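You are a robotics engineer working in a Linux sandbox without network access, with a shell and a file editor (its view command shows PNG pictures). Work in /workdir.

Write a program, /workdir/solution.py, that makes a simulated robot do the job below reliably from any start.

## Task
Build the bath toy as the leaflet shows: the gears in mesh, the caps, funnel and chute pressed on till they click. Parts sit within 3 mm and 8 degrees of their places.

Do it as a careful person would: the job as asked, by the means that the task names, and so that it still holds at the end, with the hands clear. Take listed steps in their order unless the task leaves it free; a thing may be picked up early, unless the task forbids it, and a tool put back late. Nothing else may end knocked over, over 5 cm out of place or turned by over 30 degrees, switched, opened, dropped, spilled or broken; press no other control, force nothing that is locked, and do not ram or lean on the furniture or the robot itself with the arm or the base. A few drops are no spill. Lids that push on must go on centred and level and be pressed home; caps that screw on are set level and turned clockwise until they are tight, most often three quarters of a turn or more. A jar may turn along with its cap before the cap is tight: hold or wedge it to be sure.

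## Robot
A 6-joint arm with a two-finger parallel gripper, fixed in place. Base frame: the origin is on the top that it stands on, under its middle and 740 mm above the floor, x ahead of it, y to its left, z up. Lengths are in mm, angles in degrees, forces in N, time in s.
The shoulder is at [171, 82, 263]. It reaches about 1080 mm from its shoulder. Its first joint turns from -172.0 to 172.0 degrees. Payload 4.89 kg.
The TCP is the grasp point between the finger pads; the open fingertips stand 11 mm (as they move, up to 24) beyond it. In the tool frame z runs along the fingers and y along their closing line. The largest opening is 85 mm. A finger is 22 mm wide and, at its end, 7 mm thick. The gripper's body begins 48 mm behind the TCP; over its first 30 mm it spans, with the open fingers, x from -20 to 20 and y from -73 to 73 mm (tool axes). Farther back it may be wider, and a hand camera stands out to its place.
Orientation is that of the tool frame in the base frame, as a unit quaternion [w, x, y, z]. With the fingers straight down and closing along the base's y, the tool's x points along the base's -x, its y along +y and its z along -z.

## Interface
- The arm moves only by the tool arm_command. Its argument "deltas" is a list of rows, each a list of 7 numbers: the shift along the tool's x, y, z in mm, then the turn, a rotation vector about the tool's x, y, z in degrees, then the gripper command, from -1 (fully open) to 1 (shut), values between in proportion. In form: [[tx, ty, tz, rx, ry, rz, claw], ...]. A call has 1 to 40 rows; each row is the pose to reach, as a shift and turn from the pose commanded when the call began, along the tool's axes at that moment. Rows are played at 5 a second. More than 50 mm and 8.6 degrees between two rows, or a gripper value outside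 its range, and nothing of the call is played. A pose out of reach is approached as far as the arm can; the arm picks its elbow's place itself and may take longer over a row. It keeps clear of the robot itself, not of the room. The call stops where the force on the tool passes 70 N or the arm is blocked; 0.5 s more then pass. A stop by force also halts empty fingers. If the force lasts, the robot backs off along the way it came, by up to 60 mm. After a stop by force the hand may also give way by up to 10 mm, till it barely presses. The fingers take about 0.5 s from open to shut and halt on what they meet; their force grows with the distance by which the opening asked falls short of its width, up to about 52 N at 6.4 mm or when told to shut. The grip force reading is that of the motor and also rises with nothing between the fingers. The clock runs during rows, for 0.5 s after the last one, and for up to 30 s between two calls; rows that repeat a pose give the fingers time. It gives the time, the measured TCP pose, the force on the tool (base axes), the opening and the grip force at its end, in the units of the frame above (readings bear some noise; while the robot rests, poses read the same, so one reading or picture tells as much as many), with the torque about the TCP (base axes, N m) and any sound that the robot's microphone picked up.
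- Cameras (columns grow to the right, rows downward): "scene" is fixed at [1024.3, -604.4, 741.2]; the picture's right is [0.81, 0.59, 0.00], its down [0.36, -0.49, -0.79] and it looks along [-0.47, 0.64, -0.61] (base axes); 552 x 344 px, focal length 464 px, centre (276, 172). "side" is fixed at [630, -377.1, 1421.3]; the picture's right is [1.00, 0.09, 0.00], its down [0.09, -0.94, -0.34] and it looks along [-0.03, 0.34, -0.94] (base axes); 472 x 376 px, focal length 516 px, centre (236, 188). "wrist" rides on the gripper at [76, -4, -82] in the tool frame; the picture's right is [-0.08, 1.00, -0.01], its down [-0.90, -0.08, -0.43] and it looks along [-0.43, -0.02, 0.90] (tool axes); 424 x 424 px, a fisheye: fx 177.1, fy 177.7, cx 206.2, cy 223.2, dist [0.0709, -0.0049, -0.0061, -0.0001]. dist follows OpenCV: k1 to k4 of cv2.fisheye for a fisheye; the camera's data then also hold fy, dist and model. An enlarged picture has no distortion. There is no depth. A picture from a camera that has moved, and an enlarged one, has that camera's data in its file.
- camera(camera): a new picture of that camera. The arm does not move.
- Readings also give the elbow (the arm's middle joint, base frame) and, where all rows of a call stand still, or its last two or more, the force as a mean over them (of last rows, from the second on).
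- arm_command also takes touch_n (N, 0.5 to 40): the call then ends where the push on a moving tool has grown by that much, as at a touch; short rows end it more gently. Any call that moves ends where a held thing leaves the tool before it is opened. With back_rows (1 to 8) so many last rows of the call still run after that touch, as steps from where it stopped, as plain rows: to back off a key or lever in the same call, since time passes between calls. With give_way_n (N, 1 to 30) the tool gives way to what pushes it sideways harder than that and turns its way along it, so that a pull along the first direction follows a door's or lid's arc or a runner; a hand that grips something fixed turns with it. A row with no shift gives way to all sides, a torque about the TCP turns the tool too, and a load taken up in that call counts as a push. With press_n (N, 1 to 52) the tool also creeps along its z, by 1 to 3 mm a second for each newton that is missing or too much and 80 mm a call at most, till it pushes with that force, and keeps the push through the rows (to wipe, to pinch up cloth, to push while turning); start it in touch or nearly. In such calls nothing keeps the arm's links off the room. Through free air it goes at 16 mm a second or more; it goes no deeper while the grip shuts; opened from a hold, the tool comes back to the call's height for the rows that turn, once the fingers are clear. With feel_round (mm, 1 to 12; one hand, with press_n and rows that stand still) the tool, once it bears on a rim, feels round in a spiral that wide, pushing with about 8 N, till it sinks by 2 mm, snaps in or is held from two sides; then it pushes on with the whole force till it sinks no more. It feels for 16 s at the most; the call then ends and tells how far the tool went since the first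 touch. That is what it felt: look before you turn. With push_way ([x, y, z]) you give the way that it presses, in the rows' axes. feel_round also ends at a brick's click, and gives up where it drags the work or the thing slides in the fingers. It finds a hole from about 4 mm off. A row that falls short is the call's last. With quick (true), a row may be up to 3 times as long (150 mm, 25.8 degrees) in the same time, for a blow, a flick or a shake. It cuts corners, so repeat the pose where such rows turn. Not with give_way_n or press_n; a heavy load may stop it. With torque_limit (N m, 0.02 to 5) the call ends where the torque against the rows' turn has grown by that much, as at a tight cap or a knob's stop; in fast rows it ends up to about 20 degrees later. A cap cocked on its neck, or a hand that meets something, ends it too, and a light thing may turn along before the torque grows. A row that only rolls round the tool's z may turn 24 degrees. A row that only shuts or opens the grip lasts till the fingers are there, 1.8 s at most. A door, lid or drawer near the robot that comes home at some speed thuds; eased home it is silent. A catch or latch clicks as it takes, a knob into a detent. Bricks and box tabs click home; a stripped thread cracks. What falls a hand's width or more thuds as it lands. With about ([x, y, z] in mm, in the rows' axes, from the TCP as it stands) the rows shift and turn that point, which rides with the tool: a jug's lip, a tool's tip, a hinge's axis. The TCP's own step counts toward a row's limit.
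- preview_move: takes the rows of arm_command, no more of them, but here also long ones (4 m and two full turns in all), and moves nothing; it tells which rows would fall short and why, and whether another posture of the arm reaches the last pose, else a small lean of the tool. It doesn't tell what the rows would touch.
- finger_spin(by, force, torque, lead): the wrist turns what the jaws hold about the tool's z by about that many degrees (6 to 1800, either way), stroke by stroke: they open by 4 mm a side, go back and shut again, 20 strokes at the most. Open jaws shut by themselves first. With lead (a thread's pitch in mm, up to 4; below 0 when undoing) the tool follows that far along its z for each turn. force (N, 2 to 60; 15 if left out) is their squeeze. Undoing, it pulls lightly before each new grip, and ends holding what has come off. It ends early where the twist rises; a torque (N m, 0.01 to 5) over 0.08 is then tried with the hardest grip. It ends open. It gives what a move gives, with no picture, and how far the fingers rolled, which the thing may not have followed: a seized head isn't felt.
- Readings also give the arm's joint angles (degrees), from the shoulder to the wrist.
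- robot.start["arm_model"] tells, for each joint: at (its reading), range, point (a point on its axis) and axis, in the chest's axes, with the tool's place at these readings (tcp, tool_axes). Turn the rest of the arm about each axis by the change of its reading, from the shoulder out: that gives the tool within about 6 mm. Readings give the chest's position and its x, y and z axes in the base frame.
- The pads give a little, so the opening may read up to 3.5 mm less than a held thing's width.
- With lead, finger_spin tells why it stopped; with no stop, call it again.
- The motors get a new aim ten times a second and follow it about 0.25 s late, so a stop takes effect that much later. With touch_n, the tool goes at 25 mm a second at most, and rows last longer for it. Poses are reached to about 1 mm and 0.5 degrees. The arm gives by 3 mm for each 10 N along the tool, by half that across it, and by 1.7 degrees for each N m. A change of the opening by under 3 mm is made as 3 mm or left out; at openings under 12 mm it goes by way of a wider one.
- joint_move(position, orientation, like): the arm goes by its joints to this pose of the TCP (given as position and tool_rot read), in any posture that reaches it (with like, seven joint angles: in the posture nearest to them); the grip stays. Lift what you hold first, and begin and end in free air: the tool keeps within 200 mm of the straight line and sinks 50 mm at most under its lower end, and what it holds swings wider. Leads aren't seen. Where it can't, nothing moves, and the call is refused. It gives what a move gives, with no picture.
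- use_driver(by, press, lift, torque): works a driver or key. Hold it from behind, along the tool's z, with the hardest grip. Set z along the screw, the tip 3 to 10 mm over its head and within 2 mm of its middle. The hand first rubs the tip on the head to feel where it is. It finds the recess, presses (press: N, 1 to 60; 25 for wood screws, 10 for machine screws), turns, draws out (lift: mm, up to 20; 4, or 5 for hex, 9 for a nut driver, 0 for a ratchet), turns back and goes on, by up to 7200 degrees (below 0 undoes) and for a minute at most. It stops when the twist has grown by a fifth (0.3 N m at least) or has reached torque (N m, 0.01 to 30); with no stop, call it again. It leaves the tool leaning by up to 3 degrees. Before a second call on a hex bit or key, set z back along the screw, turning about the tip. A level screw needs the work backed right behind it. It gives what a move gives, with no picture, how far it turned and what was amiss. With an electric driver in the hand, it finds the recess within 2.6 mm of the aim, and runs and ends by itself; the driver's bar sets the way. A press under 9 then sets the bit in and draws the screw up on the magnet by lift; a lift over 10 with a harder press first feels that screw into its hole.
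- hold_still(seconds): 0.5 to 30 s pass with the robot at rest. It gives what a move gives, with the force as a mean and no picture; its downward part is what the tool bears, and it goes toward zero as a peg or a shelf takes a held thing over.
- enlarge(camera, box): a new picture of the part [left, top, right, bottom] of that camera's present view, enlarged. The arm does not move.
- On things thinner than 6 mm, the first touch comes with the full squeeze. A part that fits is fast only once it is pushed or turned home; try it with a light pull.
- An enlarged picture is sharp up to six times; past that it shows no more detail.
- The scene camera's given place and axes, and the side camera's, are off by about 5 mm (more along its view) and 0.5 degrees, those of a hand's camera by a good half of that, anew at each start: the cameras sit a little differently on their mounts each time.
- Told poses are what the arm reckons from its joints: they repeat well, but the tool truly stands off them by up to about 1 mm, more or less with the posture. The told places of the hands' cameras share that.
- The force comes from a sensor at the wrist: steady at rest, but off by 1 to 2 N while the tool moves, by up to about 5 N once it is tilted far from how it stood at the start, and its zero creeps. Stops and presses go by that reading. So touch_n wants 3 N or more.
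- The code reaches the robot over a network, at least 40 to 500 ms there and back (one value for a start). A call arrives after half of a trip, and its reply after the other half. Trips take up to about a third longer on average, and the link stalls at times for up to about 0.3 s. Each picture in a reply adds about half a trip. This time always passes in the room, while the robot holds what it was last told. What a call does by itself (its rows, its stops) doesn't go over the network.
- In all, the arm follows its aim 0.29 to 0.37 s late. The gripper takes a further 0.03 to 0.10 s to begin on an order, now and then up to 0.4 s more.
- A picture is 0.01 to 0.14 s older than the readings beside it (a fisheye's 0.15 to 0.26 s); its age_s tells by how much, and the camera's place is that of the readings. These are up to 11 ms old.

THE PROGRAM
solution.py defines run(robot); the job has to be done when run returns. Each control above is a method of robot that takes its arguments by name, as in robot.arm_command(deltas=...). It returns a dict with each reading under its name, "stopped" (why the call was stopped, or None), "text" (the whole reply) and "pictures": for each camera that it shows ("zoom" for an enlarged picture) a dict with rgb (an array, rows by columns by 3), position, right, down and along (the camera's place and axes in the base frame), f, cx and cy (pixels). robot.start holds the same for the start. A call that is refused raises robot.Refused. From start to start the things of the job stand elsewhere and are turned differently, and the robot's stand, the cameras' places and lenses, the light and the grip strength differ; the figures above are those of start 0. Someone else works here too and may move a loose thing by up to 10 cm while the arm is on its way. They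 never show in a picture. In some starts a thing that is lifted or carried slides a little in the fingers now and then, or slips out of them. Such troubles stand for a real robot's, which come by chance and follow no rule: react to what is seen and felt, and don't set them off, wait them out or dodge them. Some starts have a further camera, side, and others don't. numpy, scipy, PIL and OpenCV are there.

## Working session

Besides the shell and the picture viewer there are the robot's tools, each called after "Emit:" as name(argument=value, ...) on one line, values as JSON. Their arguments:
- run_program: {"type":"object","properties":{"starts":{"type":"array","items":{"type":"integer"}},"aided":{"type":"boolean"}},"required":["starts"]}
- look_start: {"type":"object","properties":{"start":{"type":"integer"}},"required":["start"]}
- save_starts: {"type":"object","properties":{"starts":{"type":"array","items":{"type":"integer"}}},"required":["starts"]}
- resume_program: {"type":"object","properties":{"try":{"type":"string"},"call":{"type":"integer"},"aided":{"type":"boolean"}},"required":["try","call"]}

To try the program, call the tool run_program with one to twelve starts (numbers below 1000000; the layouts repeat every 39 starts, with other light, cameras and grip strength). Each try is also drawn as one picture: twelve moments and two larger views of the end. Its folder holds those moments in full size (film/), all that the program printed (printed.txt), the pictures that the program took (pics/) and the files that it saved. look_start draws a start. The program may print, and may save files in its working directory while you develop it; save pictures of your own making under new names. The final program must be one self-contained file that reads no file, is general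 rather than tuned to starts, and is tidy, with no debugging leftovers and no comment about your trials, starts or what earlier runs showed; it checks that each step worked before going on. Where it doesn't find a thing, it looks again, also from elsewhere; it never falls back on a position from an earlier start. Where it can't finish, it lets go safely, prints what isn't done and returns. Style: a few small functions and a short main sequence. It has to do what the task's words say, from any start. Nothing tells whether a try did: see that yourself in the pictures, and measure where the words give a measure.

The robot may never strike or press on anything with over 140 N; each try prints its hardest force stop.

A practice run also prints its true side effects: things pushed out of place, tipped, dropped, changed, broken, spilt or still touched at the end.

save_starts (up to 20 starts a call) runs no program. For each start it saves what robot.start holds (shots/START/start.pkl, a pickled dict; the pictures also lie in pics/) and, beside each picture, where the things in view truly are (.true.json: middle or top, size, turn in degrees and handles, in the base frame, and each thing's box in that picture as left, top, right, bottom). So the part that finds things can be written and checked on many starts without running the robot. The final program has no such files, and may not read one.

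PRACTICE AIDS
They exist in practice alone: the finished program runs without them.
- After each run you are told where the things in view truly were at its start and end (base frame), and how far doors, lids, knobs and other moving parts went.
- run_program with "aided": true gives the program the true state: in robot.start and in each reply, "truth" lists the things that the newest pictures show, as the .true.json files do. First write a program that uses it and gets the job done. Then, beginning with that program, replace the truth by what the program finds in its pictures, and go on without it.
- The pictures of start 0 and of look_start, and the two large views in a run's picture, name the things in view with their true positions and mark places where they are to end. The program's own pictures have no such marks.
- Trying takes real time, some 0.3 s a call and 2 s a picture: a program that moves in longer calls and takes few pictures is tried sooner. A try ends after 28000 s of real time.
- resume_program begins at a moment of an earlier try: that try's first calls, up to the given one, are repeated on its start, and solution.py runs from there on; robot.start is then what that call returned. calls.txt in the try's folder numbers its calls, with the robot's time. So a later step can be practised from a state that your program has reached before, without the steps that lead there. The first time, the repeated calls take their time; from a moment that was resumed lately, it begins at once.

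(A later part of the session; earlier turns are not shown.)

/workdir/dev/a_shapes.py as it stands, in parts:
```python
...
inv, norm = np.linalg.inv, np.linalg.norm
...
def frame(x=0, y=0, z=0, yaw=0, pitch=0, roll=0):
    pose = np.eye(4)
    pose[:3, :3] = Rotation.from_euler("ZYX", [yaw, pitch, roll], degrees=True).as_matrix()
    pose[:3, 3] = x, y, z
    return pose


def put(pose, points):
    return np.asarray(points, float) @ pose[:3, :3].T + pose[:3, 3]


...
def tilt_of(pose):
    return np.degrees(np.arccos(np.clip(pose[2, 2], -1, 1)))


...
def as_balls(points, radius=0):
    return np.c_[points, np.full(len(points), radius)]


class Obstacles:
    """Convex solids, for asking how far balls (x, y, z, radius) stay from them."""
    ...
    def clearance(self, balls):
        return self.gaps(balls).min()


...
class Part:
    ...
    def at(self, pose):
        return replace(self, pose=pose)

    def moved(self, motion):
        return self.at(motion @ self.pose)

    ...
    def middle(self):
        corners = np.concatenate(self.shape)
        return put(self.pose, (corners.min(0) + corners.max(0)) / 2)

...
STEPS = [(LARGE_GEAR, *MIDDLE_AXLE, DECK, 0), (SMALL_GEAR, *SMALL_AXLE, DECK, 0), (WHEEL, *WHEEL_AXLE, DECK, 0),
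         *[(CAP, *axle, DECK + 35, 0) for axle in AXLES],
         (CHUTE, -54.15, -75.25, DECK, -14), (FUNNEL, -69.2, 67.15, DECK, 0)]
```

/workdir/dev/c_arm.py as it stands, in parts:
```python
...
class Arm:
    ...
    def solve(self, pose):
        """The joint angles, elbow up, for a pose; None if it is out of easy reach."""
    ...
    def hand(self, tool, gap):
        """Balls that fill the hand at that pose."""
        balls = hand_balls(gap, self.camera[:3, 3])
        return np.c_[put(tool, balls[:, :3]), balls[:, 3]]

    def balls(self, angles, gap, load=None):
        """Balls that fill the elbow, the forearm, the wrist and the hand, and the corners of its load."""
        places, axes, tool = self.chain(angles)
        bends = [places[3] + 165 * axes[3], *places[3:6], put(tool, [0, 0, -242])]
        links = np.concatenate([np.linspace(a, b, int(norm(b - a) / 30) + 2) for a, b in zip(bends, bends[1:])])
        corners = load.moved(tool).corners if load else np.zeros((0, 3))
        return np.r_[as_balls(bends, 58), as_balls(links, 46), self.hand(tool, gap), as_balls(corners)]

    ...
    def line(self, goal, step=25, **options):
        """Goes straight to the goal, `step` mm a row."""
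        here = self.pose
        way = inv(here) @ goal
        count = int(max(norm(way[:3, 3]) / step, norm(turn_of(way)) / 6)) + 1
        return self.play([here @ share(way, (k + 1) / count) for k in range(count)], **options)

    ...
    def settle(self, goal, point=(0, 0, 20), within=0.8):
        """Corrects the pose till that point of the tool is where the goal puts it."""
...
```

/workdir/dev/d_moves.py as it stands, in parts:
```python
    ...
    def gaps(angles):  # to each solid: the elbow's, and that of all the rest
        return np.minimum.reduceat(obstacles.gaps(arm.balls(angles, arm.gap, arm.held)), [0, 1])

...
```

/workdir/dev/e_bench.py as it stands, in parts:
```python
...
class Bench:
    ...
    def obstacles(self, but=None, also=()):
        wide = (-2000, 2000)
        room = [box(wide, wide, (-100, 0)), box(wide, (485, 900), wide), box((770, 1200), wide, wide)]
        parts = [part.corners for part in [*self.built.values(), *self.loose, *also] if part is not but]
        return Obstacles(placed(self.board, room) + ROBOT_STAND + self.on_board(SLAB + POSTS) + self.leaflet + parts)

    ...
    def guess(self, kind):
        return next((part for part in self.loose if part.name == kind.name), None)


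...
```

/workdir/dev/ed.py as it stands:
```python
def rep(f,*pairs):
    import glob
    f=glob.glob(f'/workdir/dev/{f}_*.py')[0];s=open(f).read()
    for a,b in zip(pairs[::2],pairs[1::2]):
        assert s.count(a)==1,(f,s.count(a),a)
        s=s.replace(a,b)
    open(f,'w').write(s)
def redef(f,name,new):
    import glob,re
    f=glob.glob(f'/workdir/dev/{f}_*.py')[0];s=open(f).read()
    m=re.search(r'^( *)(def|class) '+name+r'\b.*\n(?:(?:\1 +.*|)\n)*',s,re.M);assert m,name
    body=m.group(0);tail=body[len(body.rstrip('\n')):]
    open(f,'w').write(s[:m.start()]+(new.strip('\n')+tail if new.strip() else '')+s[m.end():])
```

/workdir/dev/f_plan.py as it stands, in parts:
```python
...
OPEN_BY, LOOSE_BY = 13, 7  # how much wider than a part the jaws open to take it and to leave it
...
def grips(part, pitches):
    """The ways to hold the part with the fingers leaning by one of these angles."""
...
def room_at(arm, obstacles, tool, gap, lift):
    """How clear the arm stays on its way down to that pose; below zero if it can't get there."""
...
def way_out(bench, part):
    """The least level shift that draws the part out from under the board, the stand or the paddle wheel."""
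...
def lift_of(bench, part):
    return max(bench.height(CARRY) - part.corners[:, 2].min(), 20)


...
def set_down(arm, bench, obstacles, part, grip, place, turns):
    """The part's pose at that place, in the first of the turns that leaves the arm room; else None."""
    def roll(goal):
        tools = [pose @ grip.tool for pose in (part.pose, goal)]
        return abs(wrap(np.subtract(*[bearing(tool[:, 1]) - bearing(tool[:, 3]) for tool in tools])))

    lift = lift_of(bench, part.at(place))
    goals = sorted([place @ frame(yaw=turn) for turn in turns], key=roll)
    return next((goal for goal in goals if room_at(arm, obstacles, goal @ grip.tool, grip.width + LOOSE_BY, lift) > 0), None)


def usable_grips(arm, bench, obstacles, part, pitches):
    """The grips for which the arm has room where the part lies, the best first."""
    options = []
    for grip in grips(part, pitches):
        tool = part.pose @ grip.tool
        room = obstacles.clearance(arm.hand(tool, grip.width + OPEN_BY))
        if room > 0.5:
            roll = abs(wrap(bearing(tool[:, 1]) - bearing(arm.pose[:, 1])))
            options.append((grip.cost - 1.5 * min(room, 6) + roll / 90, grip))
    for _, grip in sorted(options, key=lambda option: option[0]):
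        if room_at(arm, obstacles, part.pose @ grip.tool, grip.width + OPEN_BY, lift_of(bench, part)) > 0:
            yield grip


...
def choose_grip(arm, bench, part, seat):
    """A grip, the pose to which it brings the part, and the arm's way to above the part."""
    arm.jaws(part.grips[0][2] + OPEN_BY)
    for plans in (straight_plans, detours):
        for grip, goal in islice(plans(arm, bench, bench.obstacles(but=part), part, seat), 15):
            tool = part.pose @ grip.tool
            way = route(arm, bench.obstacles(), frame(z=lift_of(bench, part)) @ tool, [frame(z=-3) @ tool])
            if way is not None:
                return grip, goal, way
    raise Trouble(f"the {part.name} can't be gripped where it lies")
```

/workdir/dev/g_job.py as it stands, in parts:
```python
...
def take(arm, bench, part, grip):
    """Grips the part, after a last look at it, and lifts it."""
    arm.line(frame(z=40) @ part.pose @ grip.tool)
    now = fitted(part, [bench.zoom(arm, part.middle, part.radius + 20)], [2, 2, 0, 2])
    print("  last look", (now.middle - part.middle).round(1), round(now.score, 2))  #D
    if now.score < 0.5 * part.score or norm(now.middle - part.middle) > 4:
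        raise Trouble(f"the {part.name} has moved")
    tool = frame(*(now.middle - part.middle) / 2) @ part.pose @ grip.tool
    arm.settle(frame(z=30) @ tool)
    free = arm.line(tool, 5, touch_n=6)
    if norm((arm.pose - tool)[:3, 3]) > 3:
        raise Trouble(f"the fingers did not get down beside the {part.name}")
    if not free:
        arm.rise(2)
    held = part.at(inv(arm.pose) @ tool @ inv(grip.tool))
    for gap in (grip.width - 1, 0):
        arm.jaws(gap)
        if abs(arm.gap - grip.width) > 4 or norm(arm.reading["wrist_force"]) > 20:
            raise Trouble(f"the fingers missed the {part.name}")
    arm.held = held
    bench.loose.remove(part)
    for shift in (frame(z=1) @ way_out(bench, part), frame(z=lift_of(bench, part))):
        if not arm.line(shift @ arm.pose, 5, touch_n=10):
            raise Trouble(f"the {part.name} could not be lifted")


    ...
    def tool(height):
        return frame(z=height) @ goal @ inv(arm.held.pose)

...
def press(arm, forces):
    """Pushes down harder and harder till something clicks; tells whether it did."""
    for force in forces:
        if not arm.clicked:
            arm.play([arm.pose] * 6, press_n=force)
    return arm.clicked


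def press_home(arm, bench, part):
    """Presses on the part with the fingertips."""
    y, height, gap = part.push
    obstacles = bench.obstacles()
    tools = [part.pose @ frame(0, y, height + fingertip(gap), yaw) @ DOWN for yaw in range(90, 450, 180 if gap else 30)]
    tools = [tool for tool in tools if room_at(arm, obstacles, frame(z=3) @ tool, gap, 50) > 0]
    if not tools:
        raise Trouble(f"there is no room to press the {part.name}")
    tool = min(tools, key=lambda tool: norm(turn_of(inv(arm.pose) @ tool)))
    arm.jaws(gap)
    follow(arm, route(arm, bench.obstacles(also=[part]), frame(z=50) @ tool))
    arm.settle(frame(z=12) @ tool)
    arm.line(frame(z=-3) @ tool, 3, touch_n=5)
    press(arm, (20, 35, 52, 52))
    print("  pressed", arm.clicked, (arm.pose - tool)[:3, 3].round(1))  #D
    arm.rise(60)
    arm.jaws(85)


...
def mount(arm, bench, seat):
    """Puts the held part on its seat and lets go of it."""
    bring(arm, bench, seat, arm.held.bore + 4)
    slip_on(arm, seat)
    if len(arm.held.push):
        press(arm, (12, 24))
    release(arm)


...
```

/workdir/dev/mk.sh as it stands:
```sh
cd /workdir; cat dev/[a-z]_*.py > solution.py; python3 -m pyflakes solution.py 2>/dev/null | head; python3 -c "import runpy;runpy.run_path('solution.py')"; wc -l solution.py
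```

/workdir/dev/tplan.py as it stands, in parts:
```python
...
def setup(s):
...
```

View /tmp/m.png

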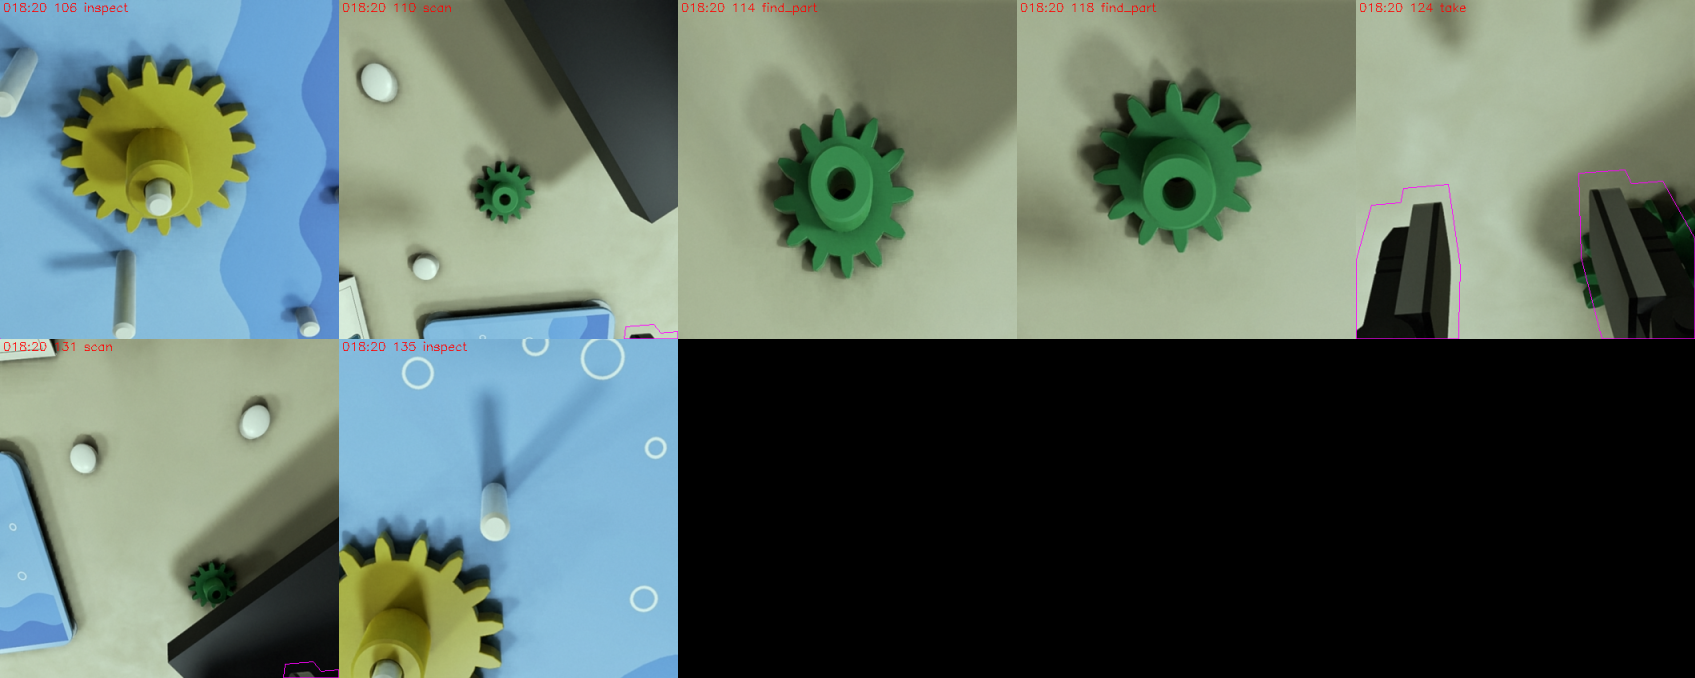

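```bash
cd /workdir && cat > /tmp/e.py <<'E'
exec(open('/workdir/dev/ed.py').read())
redef('f','room_at','''
def backed(tool, height):
    """The tool's pose, drawn back along its fingers till it is that much higher."""
    return tool @ frame(z=height / min(tool[2, 2], -0.5))


def has_room(arm, obstacles, tool, gap, lift):
    """Whether the arm can come down to that pose from `lift` higher up."""
    if obstacles.clearance(np.concatenate([arm.hand(backed(tool, z), gap) for z in (0, lift / 4, lift / 2)])) < 0.5:
        return False
    low, high = arm.solve(tool), arm.solve(backed(tool, lift))
    return (low is not None and high is not None and abs(low - high).max() < 90
            and obstacles.clearance(arm.balls(low, gap)) > 0 and obstacles.clearance(arm.balls(high, gap)) > 8)
''')
rep('f','room_at(arm, obstacles, goal @ grip.tool, grip.width + LOOSE_BY, lift) > 0','has_room(arm, obstacles, goal @ grip.tool, grip.width + LOOSE_BY, lift)',
'''        if room_at(arm, obstacles, part.pose @ grip.tool, grip.width + OPEN_BY, lift_of(bench, part)) > 0:
            yield grip
''','''        tool = part.pose @ grip.tool
        lifted = np.concatenate([freed + (backed(tool, z) - tool)[:3, 3] for z in range(10, 70, 10)])
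        if (tilt_of(tool) > 170 or obstacles.clearance(as_balls(lifted)) > 0) and has_room(
                arm, obstacles, tool, grip.width + OPEN_BY, lift_of(bench, part)):
            yield grip
''','''    options = []
    for grip in grips(part, pitches):''','''    options, freed = [], part.moved(way_out(bench, part)).corners
    for grip in grips(part, pitches):''',
'frame(z=lift_of(bench, part)) @ tool, [frame(z=-3) @ tool]','backed(tool, lift_of(bench, part)), [backed(tool, z) for z in (30, -2)]')
rep('g','room_at(arm, obstacles, frame(z=3) @ tool, gap, 50) > 0','has_room(arm, obstacles, backed(tool, 3), gap, 50)',
'arm.line(frame(z=40) @ part.pose @ grip.tool)','arm.line(backed(part.pose @ grip.tool, 40))','arm.settle(frame(z=30) @ tool)','arm.settle(backed(tool, 30))',
'''    for shift in (frame(z=1) @ way_out(bench, part), frame(z=lift_of(bench, part))):
        if not arm.line(shift @ arm.pose, 5, touch_n=10):
''','''    freed = frame(z=1) @ way_out(bench, part) @ arm.pose
    for pose in (freed, backed(freed, lift_of(bench, part))):
        if not arm.line(pose, 5, touch_n=10):
''','press(arm, (20, 35, 52, 52))','press(arm, (12, 20, 28, 35, 41, 46, 50, 52))','press(arm, (12, 24))','press(arm, (10, 18, 24))')
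E
python3 /tmp/e.py; sh dev/mk.sh; cat > dev/mc.py <<'E'
__name__='x'
exec(open('/workdir/dev/tplan.py').read())
rng=np.random.default_rng(int(sys.argv[1]));n=0;bad=0
for s in range(39):
    if s in(27,): continue
    for k in range(8):
      for rep_ in range(int(sys.argv[2])):
        arm,b=setup(s);route=lambda *a:[1]
        for i,(kind,x,y,z,yaw) in enumerate(STEPS[:k+1]):
            seat=b.board@frame(*np.multiply((x,y,z),b.scale),yaw);p=b.guess(kind);b.loose.remove(p)
            if i<k: b.built[i]=p.at(seat)
        O=b.obstacles()
        for _ in range(50):
            a=rng.uniform(0,360);q=p.moved(frame(*put(frame(yaw=a),[rng.uniform(40,100),0,0])));q=q.at(q.pose@frame(yaw=rng.uniform(-20,20)))
            if rep_==0 and sys.argv[1]=='0': q=p;break
            if O.gaps(as_balls(np.r_[q.corners,q.corners+[0,0,10]]))[:,1:].min()>3 and put(inv(b.board),q.middle)[1]>-360: break
        else: continue
        b.loose.append(q);n+=1
        try: choose_grip(arm,b,q,seat)
        except Trouble: bad+=1;print(s,q.name,q.middle.round(),'board',put(inv(b.board),q.middle).round(),'leaflet',Obstacles(b.leaflet).clearance(as_balls(q.corners)).round(),flush=True)
print(bad,n)
E
export OMP_NUM_THREADS=1 OPENBLAS_NUM_THREADS=1; (python3 dev/mc.py 0 2 > /tmp/p0.txt 2>&1 & python3 dev/mc.py 1 2 > /tmp/p1.txt 2>&1; wait); cat /tmp/p[01].txt
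```

```text
1265 solution.py
19 cap [375. 355.   6.] board [125.  52.   8.] leaflet 53.0
23 chute [ 834. -705.    5.] board [-395.  229.   14.] leaflet 133.0
28 cap [ 109. -108.    8.] board [ 371. -145.    9.] leaflet 318.0
3 608
0 608
```

Emit:
run_program(starts=[1,2,4,5,6,7,9,10,11,12,13,14], aided=true)

```text
start 1: the program ran to its end; ended at 853 s after 572 calls; force stops 0; side effects: none; picture: runs/019_start1/film.png
truly, at the start (base frame, mm): paddle wheel middle [592.0, 38.0, 8.0], turned 106.0 degrees; large gear middle [976.0, -79.0, 8.0], turned -102.0 degrees; small gear middle [247.0, -382.0, 8.0], turned 114.0 degrees; hub cap middle [928.0, -150.0, -1.0], turned -179.0 degrees; hub cap middle [388.0, -119.0, -1.0], turned 163.0 degrees; hub cap middle [314.0, -260.0, -1.0], turned -77.0 degrees; toy funnel middle [871.0, -69.0, 6.0], turned -7.0 degrees; water chute middle [315.0, -150.0, 5.0], turned -53.0 degrees
truly, at the end (base frame, mm): paddle wheel middle [613.0, -135.0, 25.0], turned 94.0 degrees; large gear middle [563.0, -128.0, 25.0], turned -102.0 degrees; small gear middle [533.0, -174.0, 25.0], turned 133.0 degrees; hub cap middle [562.0, -127.0, 50.0], turned -175.0 degrees; hub cap middle [613.0, -135.0, 50.0], turned 166.0 degrees; hub cap middle [534.0, -174.0, 50.0], turned -54.0 degrees; toy funnel middle [645.0, -195.0, 23.0], turned -170.0 degrees; water chute middle [603.0, -70.0, 22.0], turned -170.0 degrees; leaflet middle [589.0, -351.0, 114.0], turned -170.0 degrees
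Trying again: the small gear is not on its seat
Trying again: the small gear is not on its seat
The bath toy is built. cpu 13

start 2: the program ran to its end; ended at 2026 s after 1747 calls; force stops 0; side effects: none; picture: runs/019_start2/film.png
truly, at the start (base frame, mm): paddle wheel middle [782.0, -450.0, 7.0], turned -93.0 degrees; large gear middle [720.0, -355.0, 7.0], turned -126.0 degrees; small gear middle [312.0, -345.0, 7.0], turned 170.0 degrees; hub cap middle [362.0, -561.0, -1.0], turned -55.0 degrees; hub cap middle [299.0, -451.0, -1.0], turned 131.0 degrees; hub cap middle [329.0, -170.0, -1.0], turned 78.0 degrees; toy funnel middle [571.0, -220.0, 5.0], turned 173.0 degrees; water chute middle [77.0, -341.0, 4.0], turned 173.0 degrees
truly, at the end (base frame, mm): paddle wheel middle [499.0, -418.0, 24.0], turned -105.0 degrees; large gear middle [456.0, -391.0, 24.0], turned -152.0 degrees; small gear middle [413.0, -421.0, 24.0], turned 178.0 degrees; hub cap middle [457.0, -391.0, 48.0], turned -39.0 degrees; hub cap middle [413.0, -420.0, 48.0], turned 142.0 degrees; hub cap middle [329.0, -170.0, -1.0], turned 78.0 degrees; toy funnel middle [571.0, -220.0, 5.0], turned 173.0 degrees; water chute middle [77.0, -341.0, 4.0], turned 173.0 degrees; leaflet middle [347.0, -709.0, 128.0], turned 170.0 degrees
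Trying again: the paddle wheel could not be lifted
Trying again: the cap has moved
Trying again: no cap is to be found
Trying again: no cap is to be found
Trying again: no cap is to be found
Trying again: no cap is to be found
Trying again: no cap is to be found
Trying again: no cap is to be found
Trying again: no cap is to be found
Trying again: no cap is to be found
Not done: cap, chute, funnel (the cap could not be fitted). cpu 49

start 4: the program ran to its end; ended at 621 s after 410 calls; force stops 0; side effects: none; picture: runs/019_start4/film.png
truly, at the start (base frame, mm): paddle wheel middle [698.0, -196.0, 9.0], turned 140.0 degrees; large gear middle [743.0, -320.0, 9.0], turned -36.0 degrees; small gear middle [299.0, -390.0, 9.0], turned 177.0 degrees; hub cap middle [881.0, -224.0, 0.0], turned -109.0 degrees; hub cap middle [203.0, -352.0, 0.0], turned 25.0 degrees; hub cap middle [440.0, -149.0, 0.0], turned -155.0 degrees; toy funnel middle [499.0, -139.0, 7.0], turned -117.0 degrees; water chute middle [750.0, -432.0, 6.0], turned 73.0 degrees; leaflet middle [331.0, -560.0, 119.0], turned 172.0 degrees
truly, at the end (base frame, mm): paddle wheel middle [555.0, -324.0, 26.0], turned 109.0 degrees; large gear middle [512.0, -300.0, 26.0], turned -34.0 degrees; small gear middle [469.0, -331.0, 26.0], turned -161.0 degrees; hub cap middle [556.0, -324.0, 50.0], turned -126.0 degrees; hub cap middle [469.0, -331.0, 50.0], turned 46.0 degrees; hub cap middle [512.0, -299.0, 50.0], turned -171.0 degrees; toy funnel middle [563.0, -391.0, 24.0], turned 169.0 degrees; water chute middle [570.0, -262.0, 23.0], turned 169.0 degrees; leaflet middle [331.0, -560.0, 119.0], turned 172.0 degrees
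The bath toy is built. cpu 9

start 5: the program ran to its end; ended at 533 s after 416 calls; force stops 0; side effects: none; picture: runs/019_start5/film.png
truly, at the start (base frame, mm): paddle wheel middle [821.0, 88.0, 9.0], turned 171.0 degrees; large gear middle [792.0, -244.0, 9.0], turned -58.0 degrees; small gear middle [433.0, -181.0, 9.0], turned -70.0 degrees; hub cap middle [588.0, -11.0, 0.0], turned -16.0 degrees; hub cap middle [501.0, -13.0, 0.0], turned 100.0 degrees; hub cap middle [328.0, -275.0, 0.0], turned 5.0 degrees; toy funnel middle [751.0, -10.0, 7.0], turned 84.0 degrees; water chute middle [538.0, -312.0, 6.0], turned 70.0 degrees
truly, at the end (base frame, mm): paddle wheel middle [630.0, -154.0, 27.0], turned 150.0 degrees; large gear middle [579.0, -146.0, 27.0], turned -55.0 degrees; small gear middle [548.0, -194.0, 27.0], turned -81.0 degrees; hub cap middle [630.0, -154.0, 53.0], turned -26.0 degrees; hub cap middle [548.0, -193.0, 53.0], turned 82.0 degrees; hub cap middle [578.0, -146.0, 53.0], turned 27.0 degrees; toy funnel middle [662.0, -217.0, 25.0], turned -171.0 degrees; water chute middle [622.0, -88.0, 24.0], turned -170.0 degrees; leaflet middle [705.0, -463.0, 120.0], turned -168.0 degrees
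The bath toy is built. cpu 10

start 6: the program ran to its end; ended at 883 s after 700 calls; force stops 0; side effects: none; picture: runs/019_start6/film.png
truly, at the start (base frame, mm): paddle wheel middle [840.0, -163.0, 13.0], turned -104.0 degrees; large gear middle [868.0, -505.0, 13.0], turned 124.0 degrees; small gear middle [551.0, -83.0, 13.0], turned -124.0 degrees; hub cap middle [660.0, -335.0, 4.0], turned -62.0 degrees; hub cap middle [580.0, -153.0, 4.0], turned 73.0 degrees; hub cap middle [132.0, -340.0, 4.0], turned -177.0 degrees; toy funnel middle [401.0, -76.0, 11.0], turned 48.0 degrees; water chute middle [291.0, -248.0, 10.0], turned 168.0 degrees
truly, at the end (base frame, mm): paddle wheel middle [521.0, -323.0, 30.0], turned -104.0 degrees; large gear middle [476.0, -298.0, 30.0], turned 99.0 degrees; small gear middle [432.0, -329.0, 30.0], turned -160.0 degrees; hub cap middle [520.0, -323.0, 55.0], turned -64.0 degrees; hub cap middle [433.0, -329.0, 55.0], turned 50.0 degrees; hub cap middle [477.0, -298.0, 55.0], turned -137.0 degrees; toy funnel middle [527.0, -391.0, 28.0], turned 168.0 degrees; water chute middle [536.0, -260.0, 27.0], turned 168.0 degrees; leaflet middle [422.0, -564.0, 129.0], turned 156.0 degrees
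Trying again: no funnel is to be found
Trying again: no funnel is to be found
The bath toy is built. cpu 102

start 7: the program ran to its end; ended at 681 s after 430 calls; force stops 0; side effects: none; picture: runs/019_start7/film.png
truly, at the start (base frame, mm): paddle wheel middle [284.0, -472.0, 14.0], turned -174.0 degrees; large gear middle [674.0, -333.0, 14.0], turned 45.0 degrees; small gear middle [422.0, -164.0, 14.0], turned 37.0 degrees; hub cap middle [519.0, -235.0, 5.0], turned -161.0 degrees; hub cap middle [243.0, -282.0, 5.0], turned -75.0 degrees; hub cap middle [234.0, -401.0, 5.0], turned -168.0 degrees; toy funnel middle [589.0, -462.0, 12.0], turned -44.0 degrees; water chute middle [755.0, -404.0, 11.0], turned 44.0 degrees
truly, at the end (base frame, mm): paddle wheel middle [485.0, -373.0, 31.0], turned -148.0 degrees; large gear middle [441.0, -346.0, 31.0], turned 33.0 degrees; small gear middle [394.0, -376.0, 31.0], turned 13.0 degrees; hub cap middle [484.0, -372.0, 57.0], turned -173.0 degrees; hub cap middle [395.0, -376.0, 57.0], turned -66.0 degrees; hub cap middle [441.0, -345.0, 57.0], turned -148.0 degrees; toy funnel middle [489.0, -442.0, 29.0], turned 166.0 degrees; water chute middle [503.0, -309.0, 28.0], turned 167.0 degrees; leaflet middle [366.0, -682.0, 123.0], turned 169.0 degrees
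The bath toy is built. cpu 10

start 9: the program ran to its end; ended at 732 s after 445 calls; force stops 0; side effects: none; picture: runs/019_start9/film.png
truly, at the start (base frame, mm): paddle wheel middle [746.0, -517.0, 14.0], turned -43.0 degrees; large gear middle [582.0, -534.0, 14.0], turned 143.0 degrees; small gear middle [711.0, -367.0, 14.0], turned 107.0 degrees; hub cap middle [576.0, -386.0, 5.0], turned -20.0 degrees; hub cap middle [183.0, -318.0, 5.0], turned 177.0 degrees; hub cap middle [235.0, -198.0, 5.0], turned -81.0 degrees; toy funnel middle [364.0, -512.0, 12.0], turned 4.0 degrees; water chute middle [399.0, -159.0, 11.0], turned 62.0 degrees
truly, at the end (base frame, mm): paddle wheel middle [468.0, -372.0, 33.0], turned -50.0 degrees; large gear middle [419.0, -345.0, 33.0], turned 150.0 degrees; small gear middle [372.0, -382.0, 33.0], turned 80.0 degrees; hub cap middle [468.0, -372.0, 62.0], turned -22.0 degrees; hub cap middle [419.0, -346.0, 60.0], turned -161.0 degrees; hub cap middle [372.0, -382.0, 60.0], turned -77.0 degrees; toy funnel middle [477.0, -446.0, 31.0], turned 170.0 degrees; water chute middle [482.0, -302.0, 30.0], turned 170.0 degrees; leaflet middle [467.0, -711.0, 131.0], turned 169.0 degrees
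The bath toy is built. cpu 10

start 10: the program ran to its end; ended at 589 s after 440 calls; force stops 0; side effects: none; picture: runs/019_start10/film.png
truly, at the start (base frame, mm): paddle wheel middle [758.0, -129.0, 7.0], turned -16.0 degrees; large gear middle [739.0, -258.0, 7.0], turned -52.0 degrees; small gear middle [326.0, -244.0, 7.0], turned -6.0 degrees; hub cap middle [549.0, -156.0, -1.0], turned 139.0 degrees; hub cap middle [305.0, -368.0, -1.0], turned -114.0 degrees; hub cap middle [108.0, -284.0, -1.0], turned 93.0 degrees; toy funnel middle [656.0, -430.0, 5.0], turned 104.0 degrees; water chute middle [487.0, -450.0, 4.0], turned -114.0 degrees; leaflet middle [378.0, -606.0, 128.0], turned 174.0 degrees
truly, at the end (base frame, mm): paddle wheel middle [546.0, -290.0, 25.0], turned -45.0 degrees; large gear middle [499.0, -268.0, 25.0], turned -48.0 degrees; small gear middle [457.0, -306.0, 25.0], turned -6.0 degrees; hub cap middle [457.0, -306.0, 52.0], turned 121.0 degrees; hub cap middle [546.0, -289.0, 50.0], turned -95.0 degrees; hub cap middle [499.0, -268.0, 50.0], turned 140.0 degrees; toy funnel middle [560.0, -358.0, 23.0], turned 174.0 degrees; water chute middle [555.0, -224.0, 22.0], turned 174.0 degrees; leaflet middle [411.0, -581.0, 128.0], turned 166.0 degrees
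The bath toy is built. cpu 10

start 11: the program ran to its end; ended at 895 s after 667 calls; force stops 0; side effects: none; picture: runs/019_start11/film.png
truly, at the start (base frame, mm): paddle wheel middle [749.0, -491.0, 13.0], turned 146.0 degrees; large gear middle [364.0, -423.0, 13.0], turned 136.0 degrees; small gear middle [687.0, -344.0, 13.0], turned 152.0 degrees; hub cap middle [335.0, -186.0, 4.0], turned -153.0 degrees; hub cap middle [572.0, -699.0, 4.0], turned 61.0 degrees; hub cap middle [547.0, -548.0, 4.0], turned -21.0 degrees; toy funnel middle [416.0, -54.0, 11.0], turned -130.0 degrees; water chute middle [213.0, -101.0, 10.0], turned 153.0 degrees
truly, at the end (base frame, mm): paddle wheel middle [479.0, -271.0, 32.0], turned 166.0 degrees; large gear middle [491.0, -325.0, 32.0], turned 144.0 degrees; small gear middle [551.0, -338.0, 32.0], turned 152.0 degrees; hub cap middle [491.0, -326.0, 60.0], turned -154.0 degrees; hub cap middle [478.0, -271.0, 60.0], turned 147.0 degrees; hub cap middle [551.0, -337.0, 60.0], turned -9.0 degrees; toy funnel middle [416.0, -54.0, 11.0], turned -130.0 degrees; water chute middle [213.0, -101.0, 10.0], turned 153.0 degrees
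 it lies
Trying again: the chute can't be gripped where it lies
Trying again: the chute can't be gripped where it lies
Trying again: the chute can't be gripped where it lies
Trying again: the chute can't be gripped where it lies
Trying again: the chute can't be gripped where it lies
Trying again: the chute can't be gripped where it lies
Trying again: the chute can't be gripped where it lies
Not done: chute, funnel (the chute could not be fitted). cpu 130

start 12: the program ran to its end; ended at 786 s after 549 calls; force stops 0; side effects: none; picture: runs/019_start12/film.png
truly, at the start (base frame, mm): paddle wheel middle [283.0, -294.0, 11.0], turned 43.0 degrees; large gear middle [552.0, -433.0, 11.0], turned -24.0 degrees; small gear middle [684.0, -577.0, 11.0], turned 14.0 degrees; hub cap middle [402.0, -80.0, 2.0], turned -159.0 degrees; hub cap middle [703.0, -267.0, 2.0], turned -121.0 degrees; hub cap middle [715.0, -400.0, 2.0], turned 145.0 degrees; toy funnel middle [525.0, 25.0, 9.0], turned -93.0 degrees; water chute middle [383.0, 78.0, 8.0], turned 101.0 degrees; leaflet middle [831.0, -207.0, 118.0], turned -54.0 degrees
truly, at the end (base frame, mm): paddle wheel middle [483.0, -268.0, 27.0], turned 67.0 degrees; large gear middle [495.0, -316.0, 27.0], turned -17.0 degrees; small gear middle [547.0, -325.0, 27.0], turned 14.0 degrees; hub cap middle [547.0, -325.0, 52.0], turned -179.0 degrees; hub cap middle [627.0, -284.0, 6.0], turned -92.0 degrees; hub cap middle [495.0, -315.0, 52.0], turned 143.0 degrees; toy funnel middle [525.0, 25.0, 9.0], turned -93.0 degrees; water chute middle [383.0, 78.0, 8.0], turned 101.0 degrees; leaflet middle [831.0, -207.0, 118.0], turned -54.0 degrees
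ipped where it lies
Trying again: the cap can't be gripped where it lies
Trying again: the cap can't be gripped where it lies
Trying again: the cap can't be gripped where it lies
Trying again: the cap can't be gripped where it lies
Trying again: the cap can't be gripped where it lies
Trying again: the cap can't be gripped where it lies
Trying again: the cap can't be gripped where it lies
Not done: cap, chute, funnel (the cap could not be fitted). cpu 18

start 13: the program ran to its end; ended at 559 s after 435 calls; force stops 0; side effects: none; picture: runs/019_start13/film.png
truly, at the start (base frame, mm): paddle wheel middle [912.0, 62.0, 13.0], turned 110.0 degrees; large gear middle [527.0, 71.0, 13.0], turned 115.0 degrees; small gear middle [324.0, -188.0, 13.0], turned 82.0 degrees; hub cap middle [770.0, 42.0, 4.0], turned -127.0 degrees; hub cap middle [728.0, -165.0, 4.0], turned 81.0 degrees; hub cap middle [367.0, -53.0, 4.0], turned 159.0 degrees; toy funnel middle [790.0, -96.0, 11.0], turned -81.0 degrees; water chute middle [975.0, -60.0, 10.0], turned -154.0 degrees; leaflet middle [589.0, -403.0, 136.0], turned -162.0 degrees
truly, at the end (base frame, mm): paddle wheel middle [633.0, -59.0, 32.0], turned 126.0 degrees; large gear middle [580.0, -56.0, 32.0], turned 107.0 degrees; small gear middle [554.0, -108.0, 32.0], turned 105.0 degrees; hub cap middle [580.0, -56.0, 58.0], turned -139.0 degrees; hub cap middle [553.0, -108.0, 58.0], turned 87.0 degrees; hub cap middle [634.0, -59.0, 58.0], turned 158.0 degrees; toy funnel middle [673.0, -121.0, 30.0], turned -165.0 degrees; water chute middle [618.0, 8.0, 29.0], turned -165.0 degrees; leaflet middle [589.0, -403.0, 136.0], turned -162.0 degrees
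The bath toy is built. cpu 10

start 14: the program ran to its end; ended at 587 s after 412 calls; force stops 0; side effects: none; picture: runs/019_start14/film.png
truly, at the start (base frame, mm): paddle wheel middle [408.0, -117.0, 12.0], turned 179.0 degrees; large gear middle [929.0, -27.0, 12.0], turned -149.0 degrees; small gear middle [717.0, 74.0, 12.0], turned 116.0 degrees; hub cap middle [825.0, -83.0, 3.0], turned 103.0 degrees; hub cap middle [561.0, -279.0, 3.0], turned -96.0 degrees; hub cap middle [323.0, -288.0, 3.0], turned 32.0 degrees; toy funnel middle [375.0, 67.0, 10.0], turned -108.0 degrees; water chute middle [677.0, -255.0, 9.0], turned 3.0 degrees; leaflet middle [527.0, -464.0, 128.0], turned -163.0 degrees
truly, at the end (base frame, mm): paddle wheel middle [637.0, -116.0, 31.0], turned -169.0 degrees; large gear middle [583.0, -109.0, 31.0], turned -168.0 degrees; small gear middle [552.0, -159.0, 31.0], turned 101.0 degrees; hub cap middle [637.0, -116.0, 58.0], turned 98.0 degrees; hub cap middle [552.0, -160.0, 58.0], turned -84.0 degrees; hub cap middle [583.0, -109.0, 59.0], turned 66.0 degrees; toy funnel middle [673.0, -181.0, 29.0], turned -169.0 degrees; water chute middle [626.0, -46.0, 28.0], turned -169.0 degrees; leaflet middle [527.0, -464.0, 128.0], turned -163.0 degrees
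The bath toy is built. cpu 9
```

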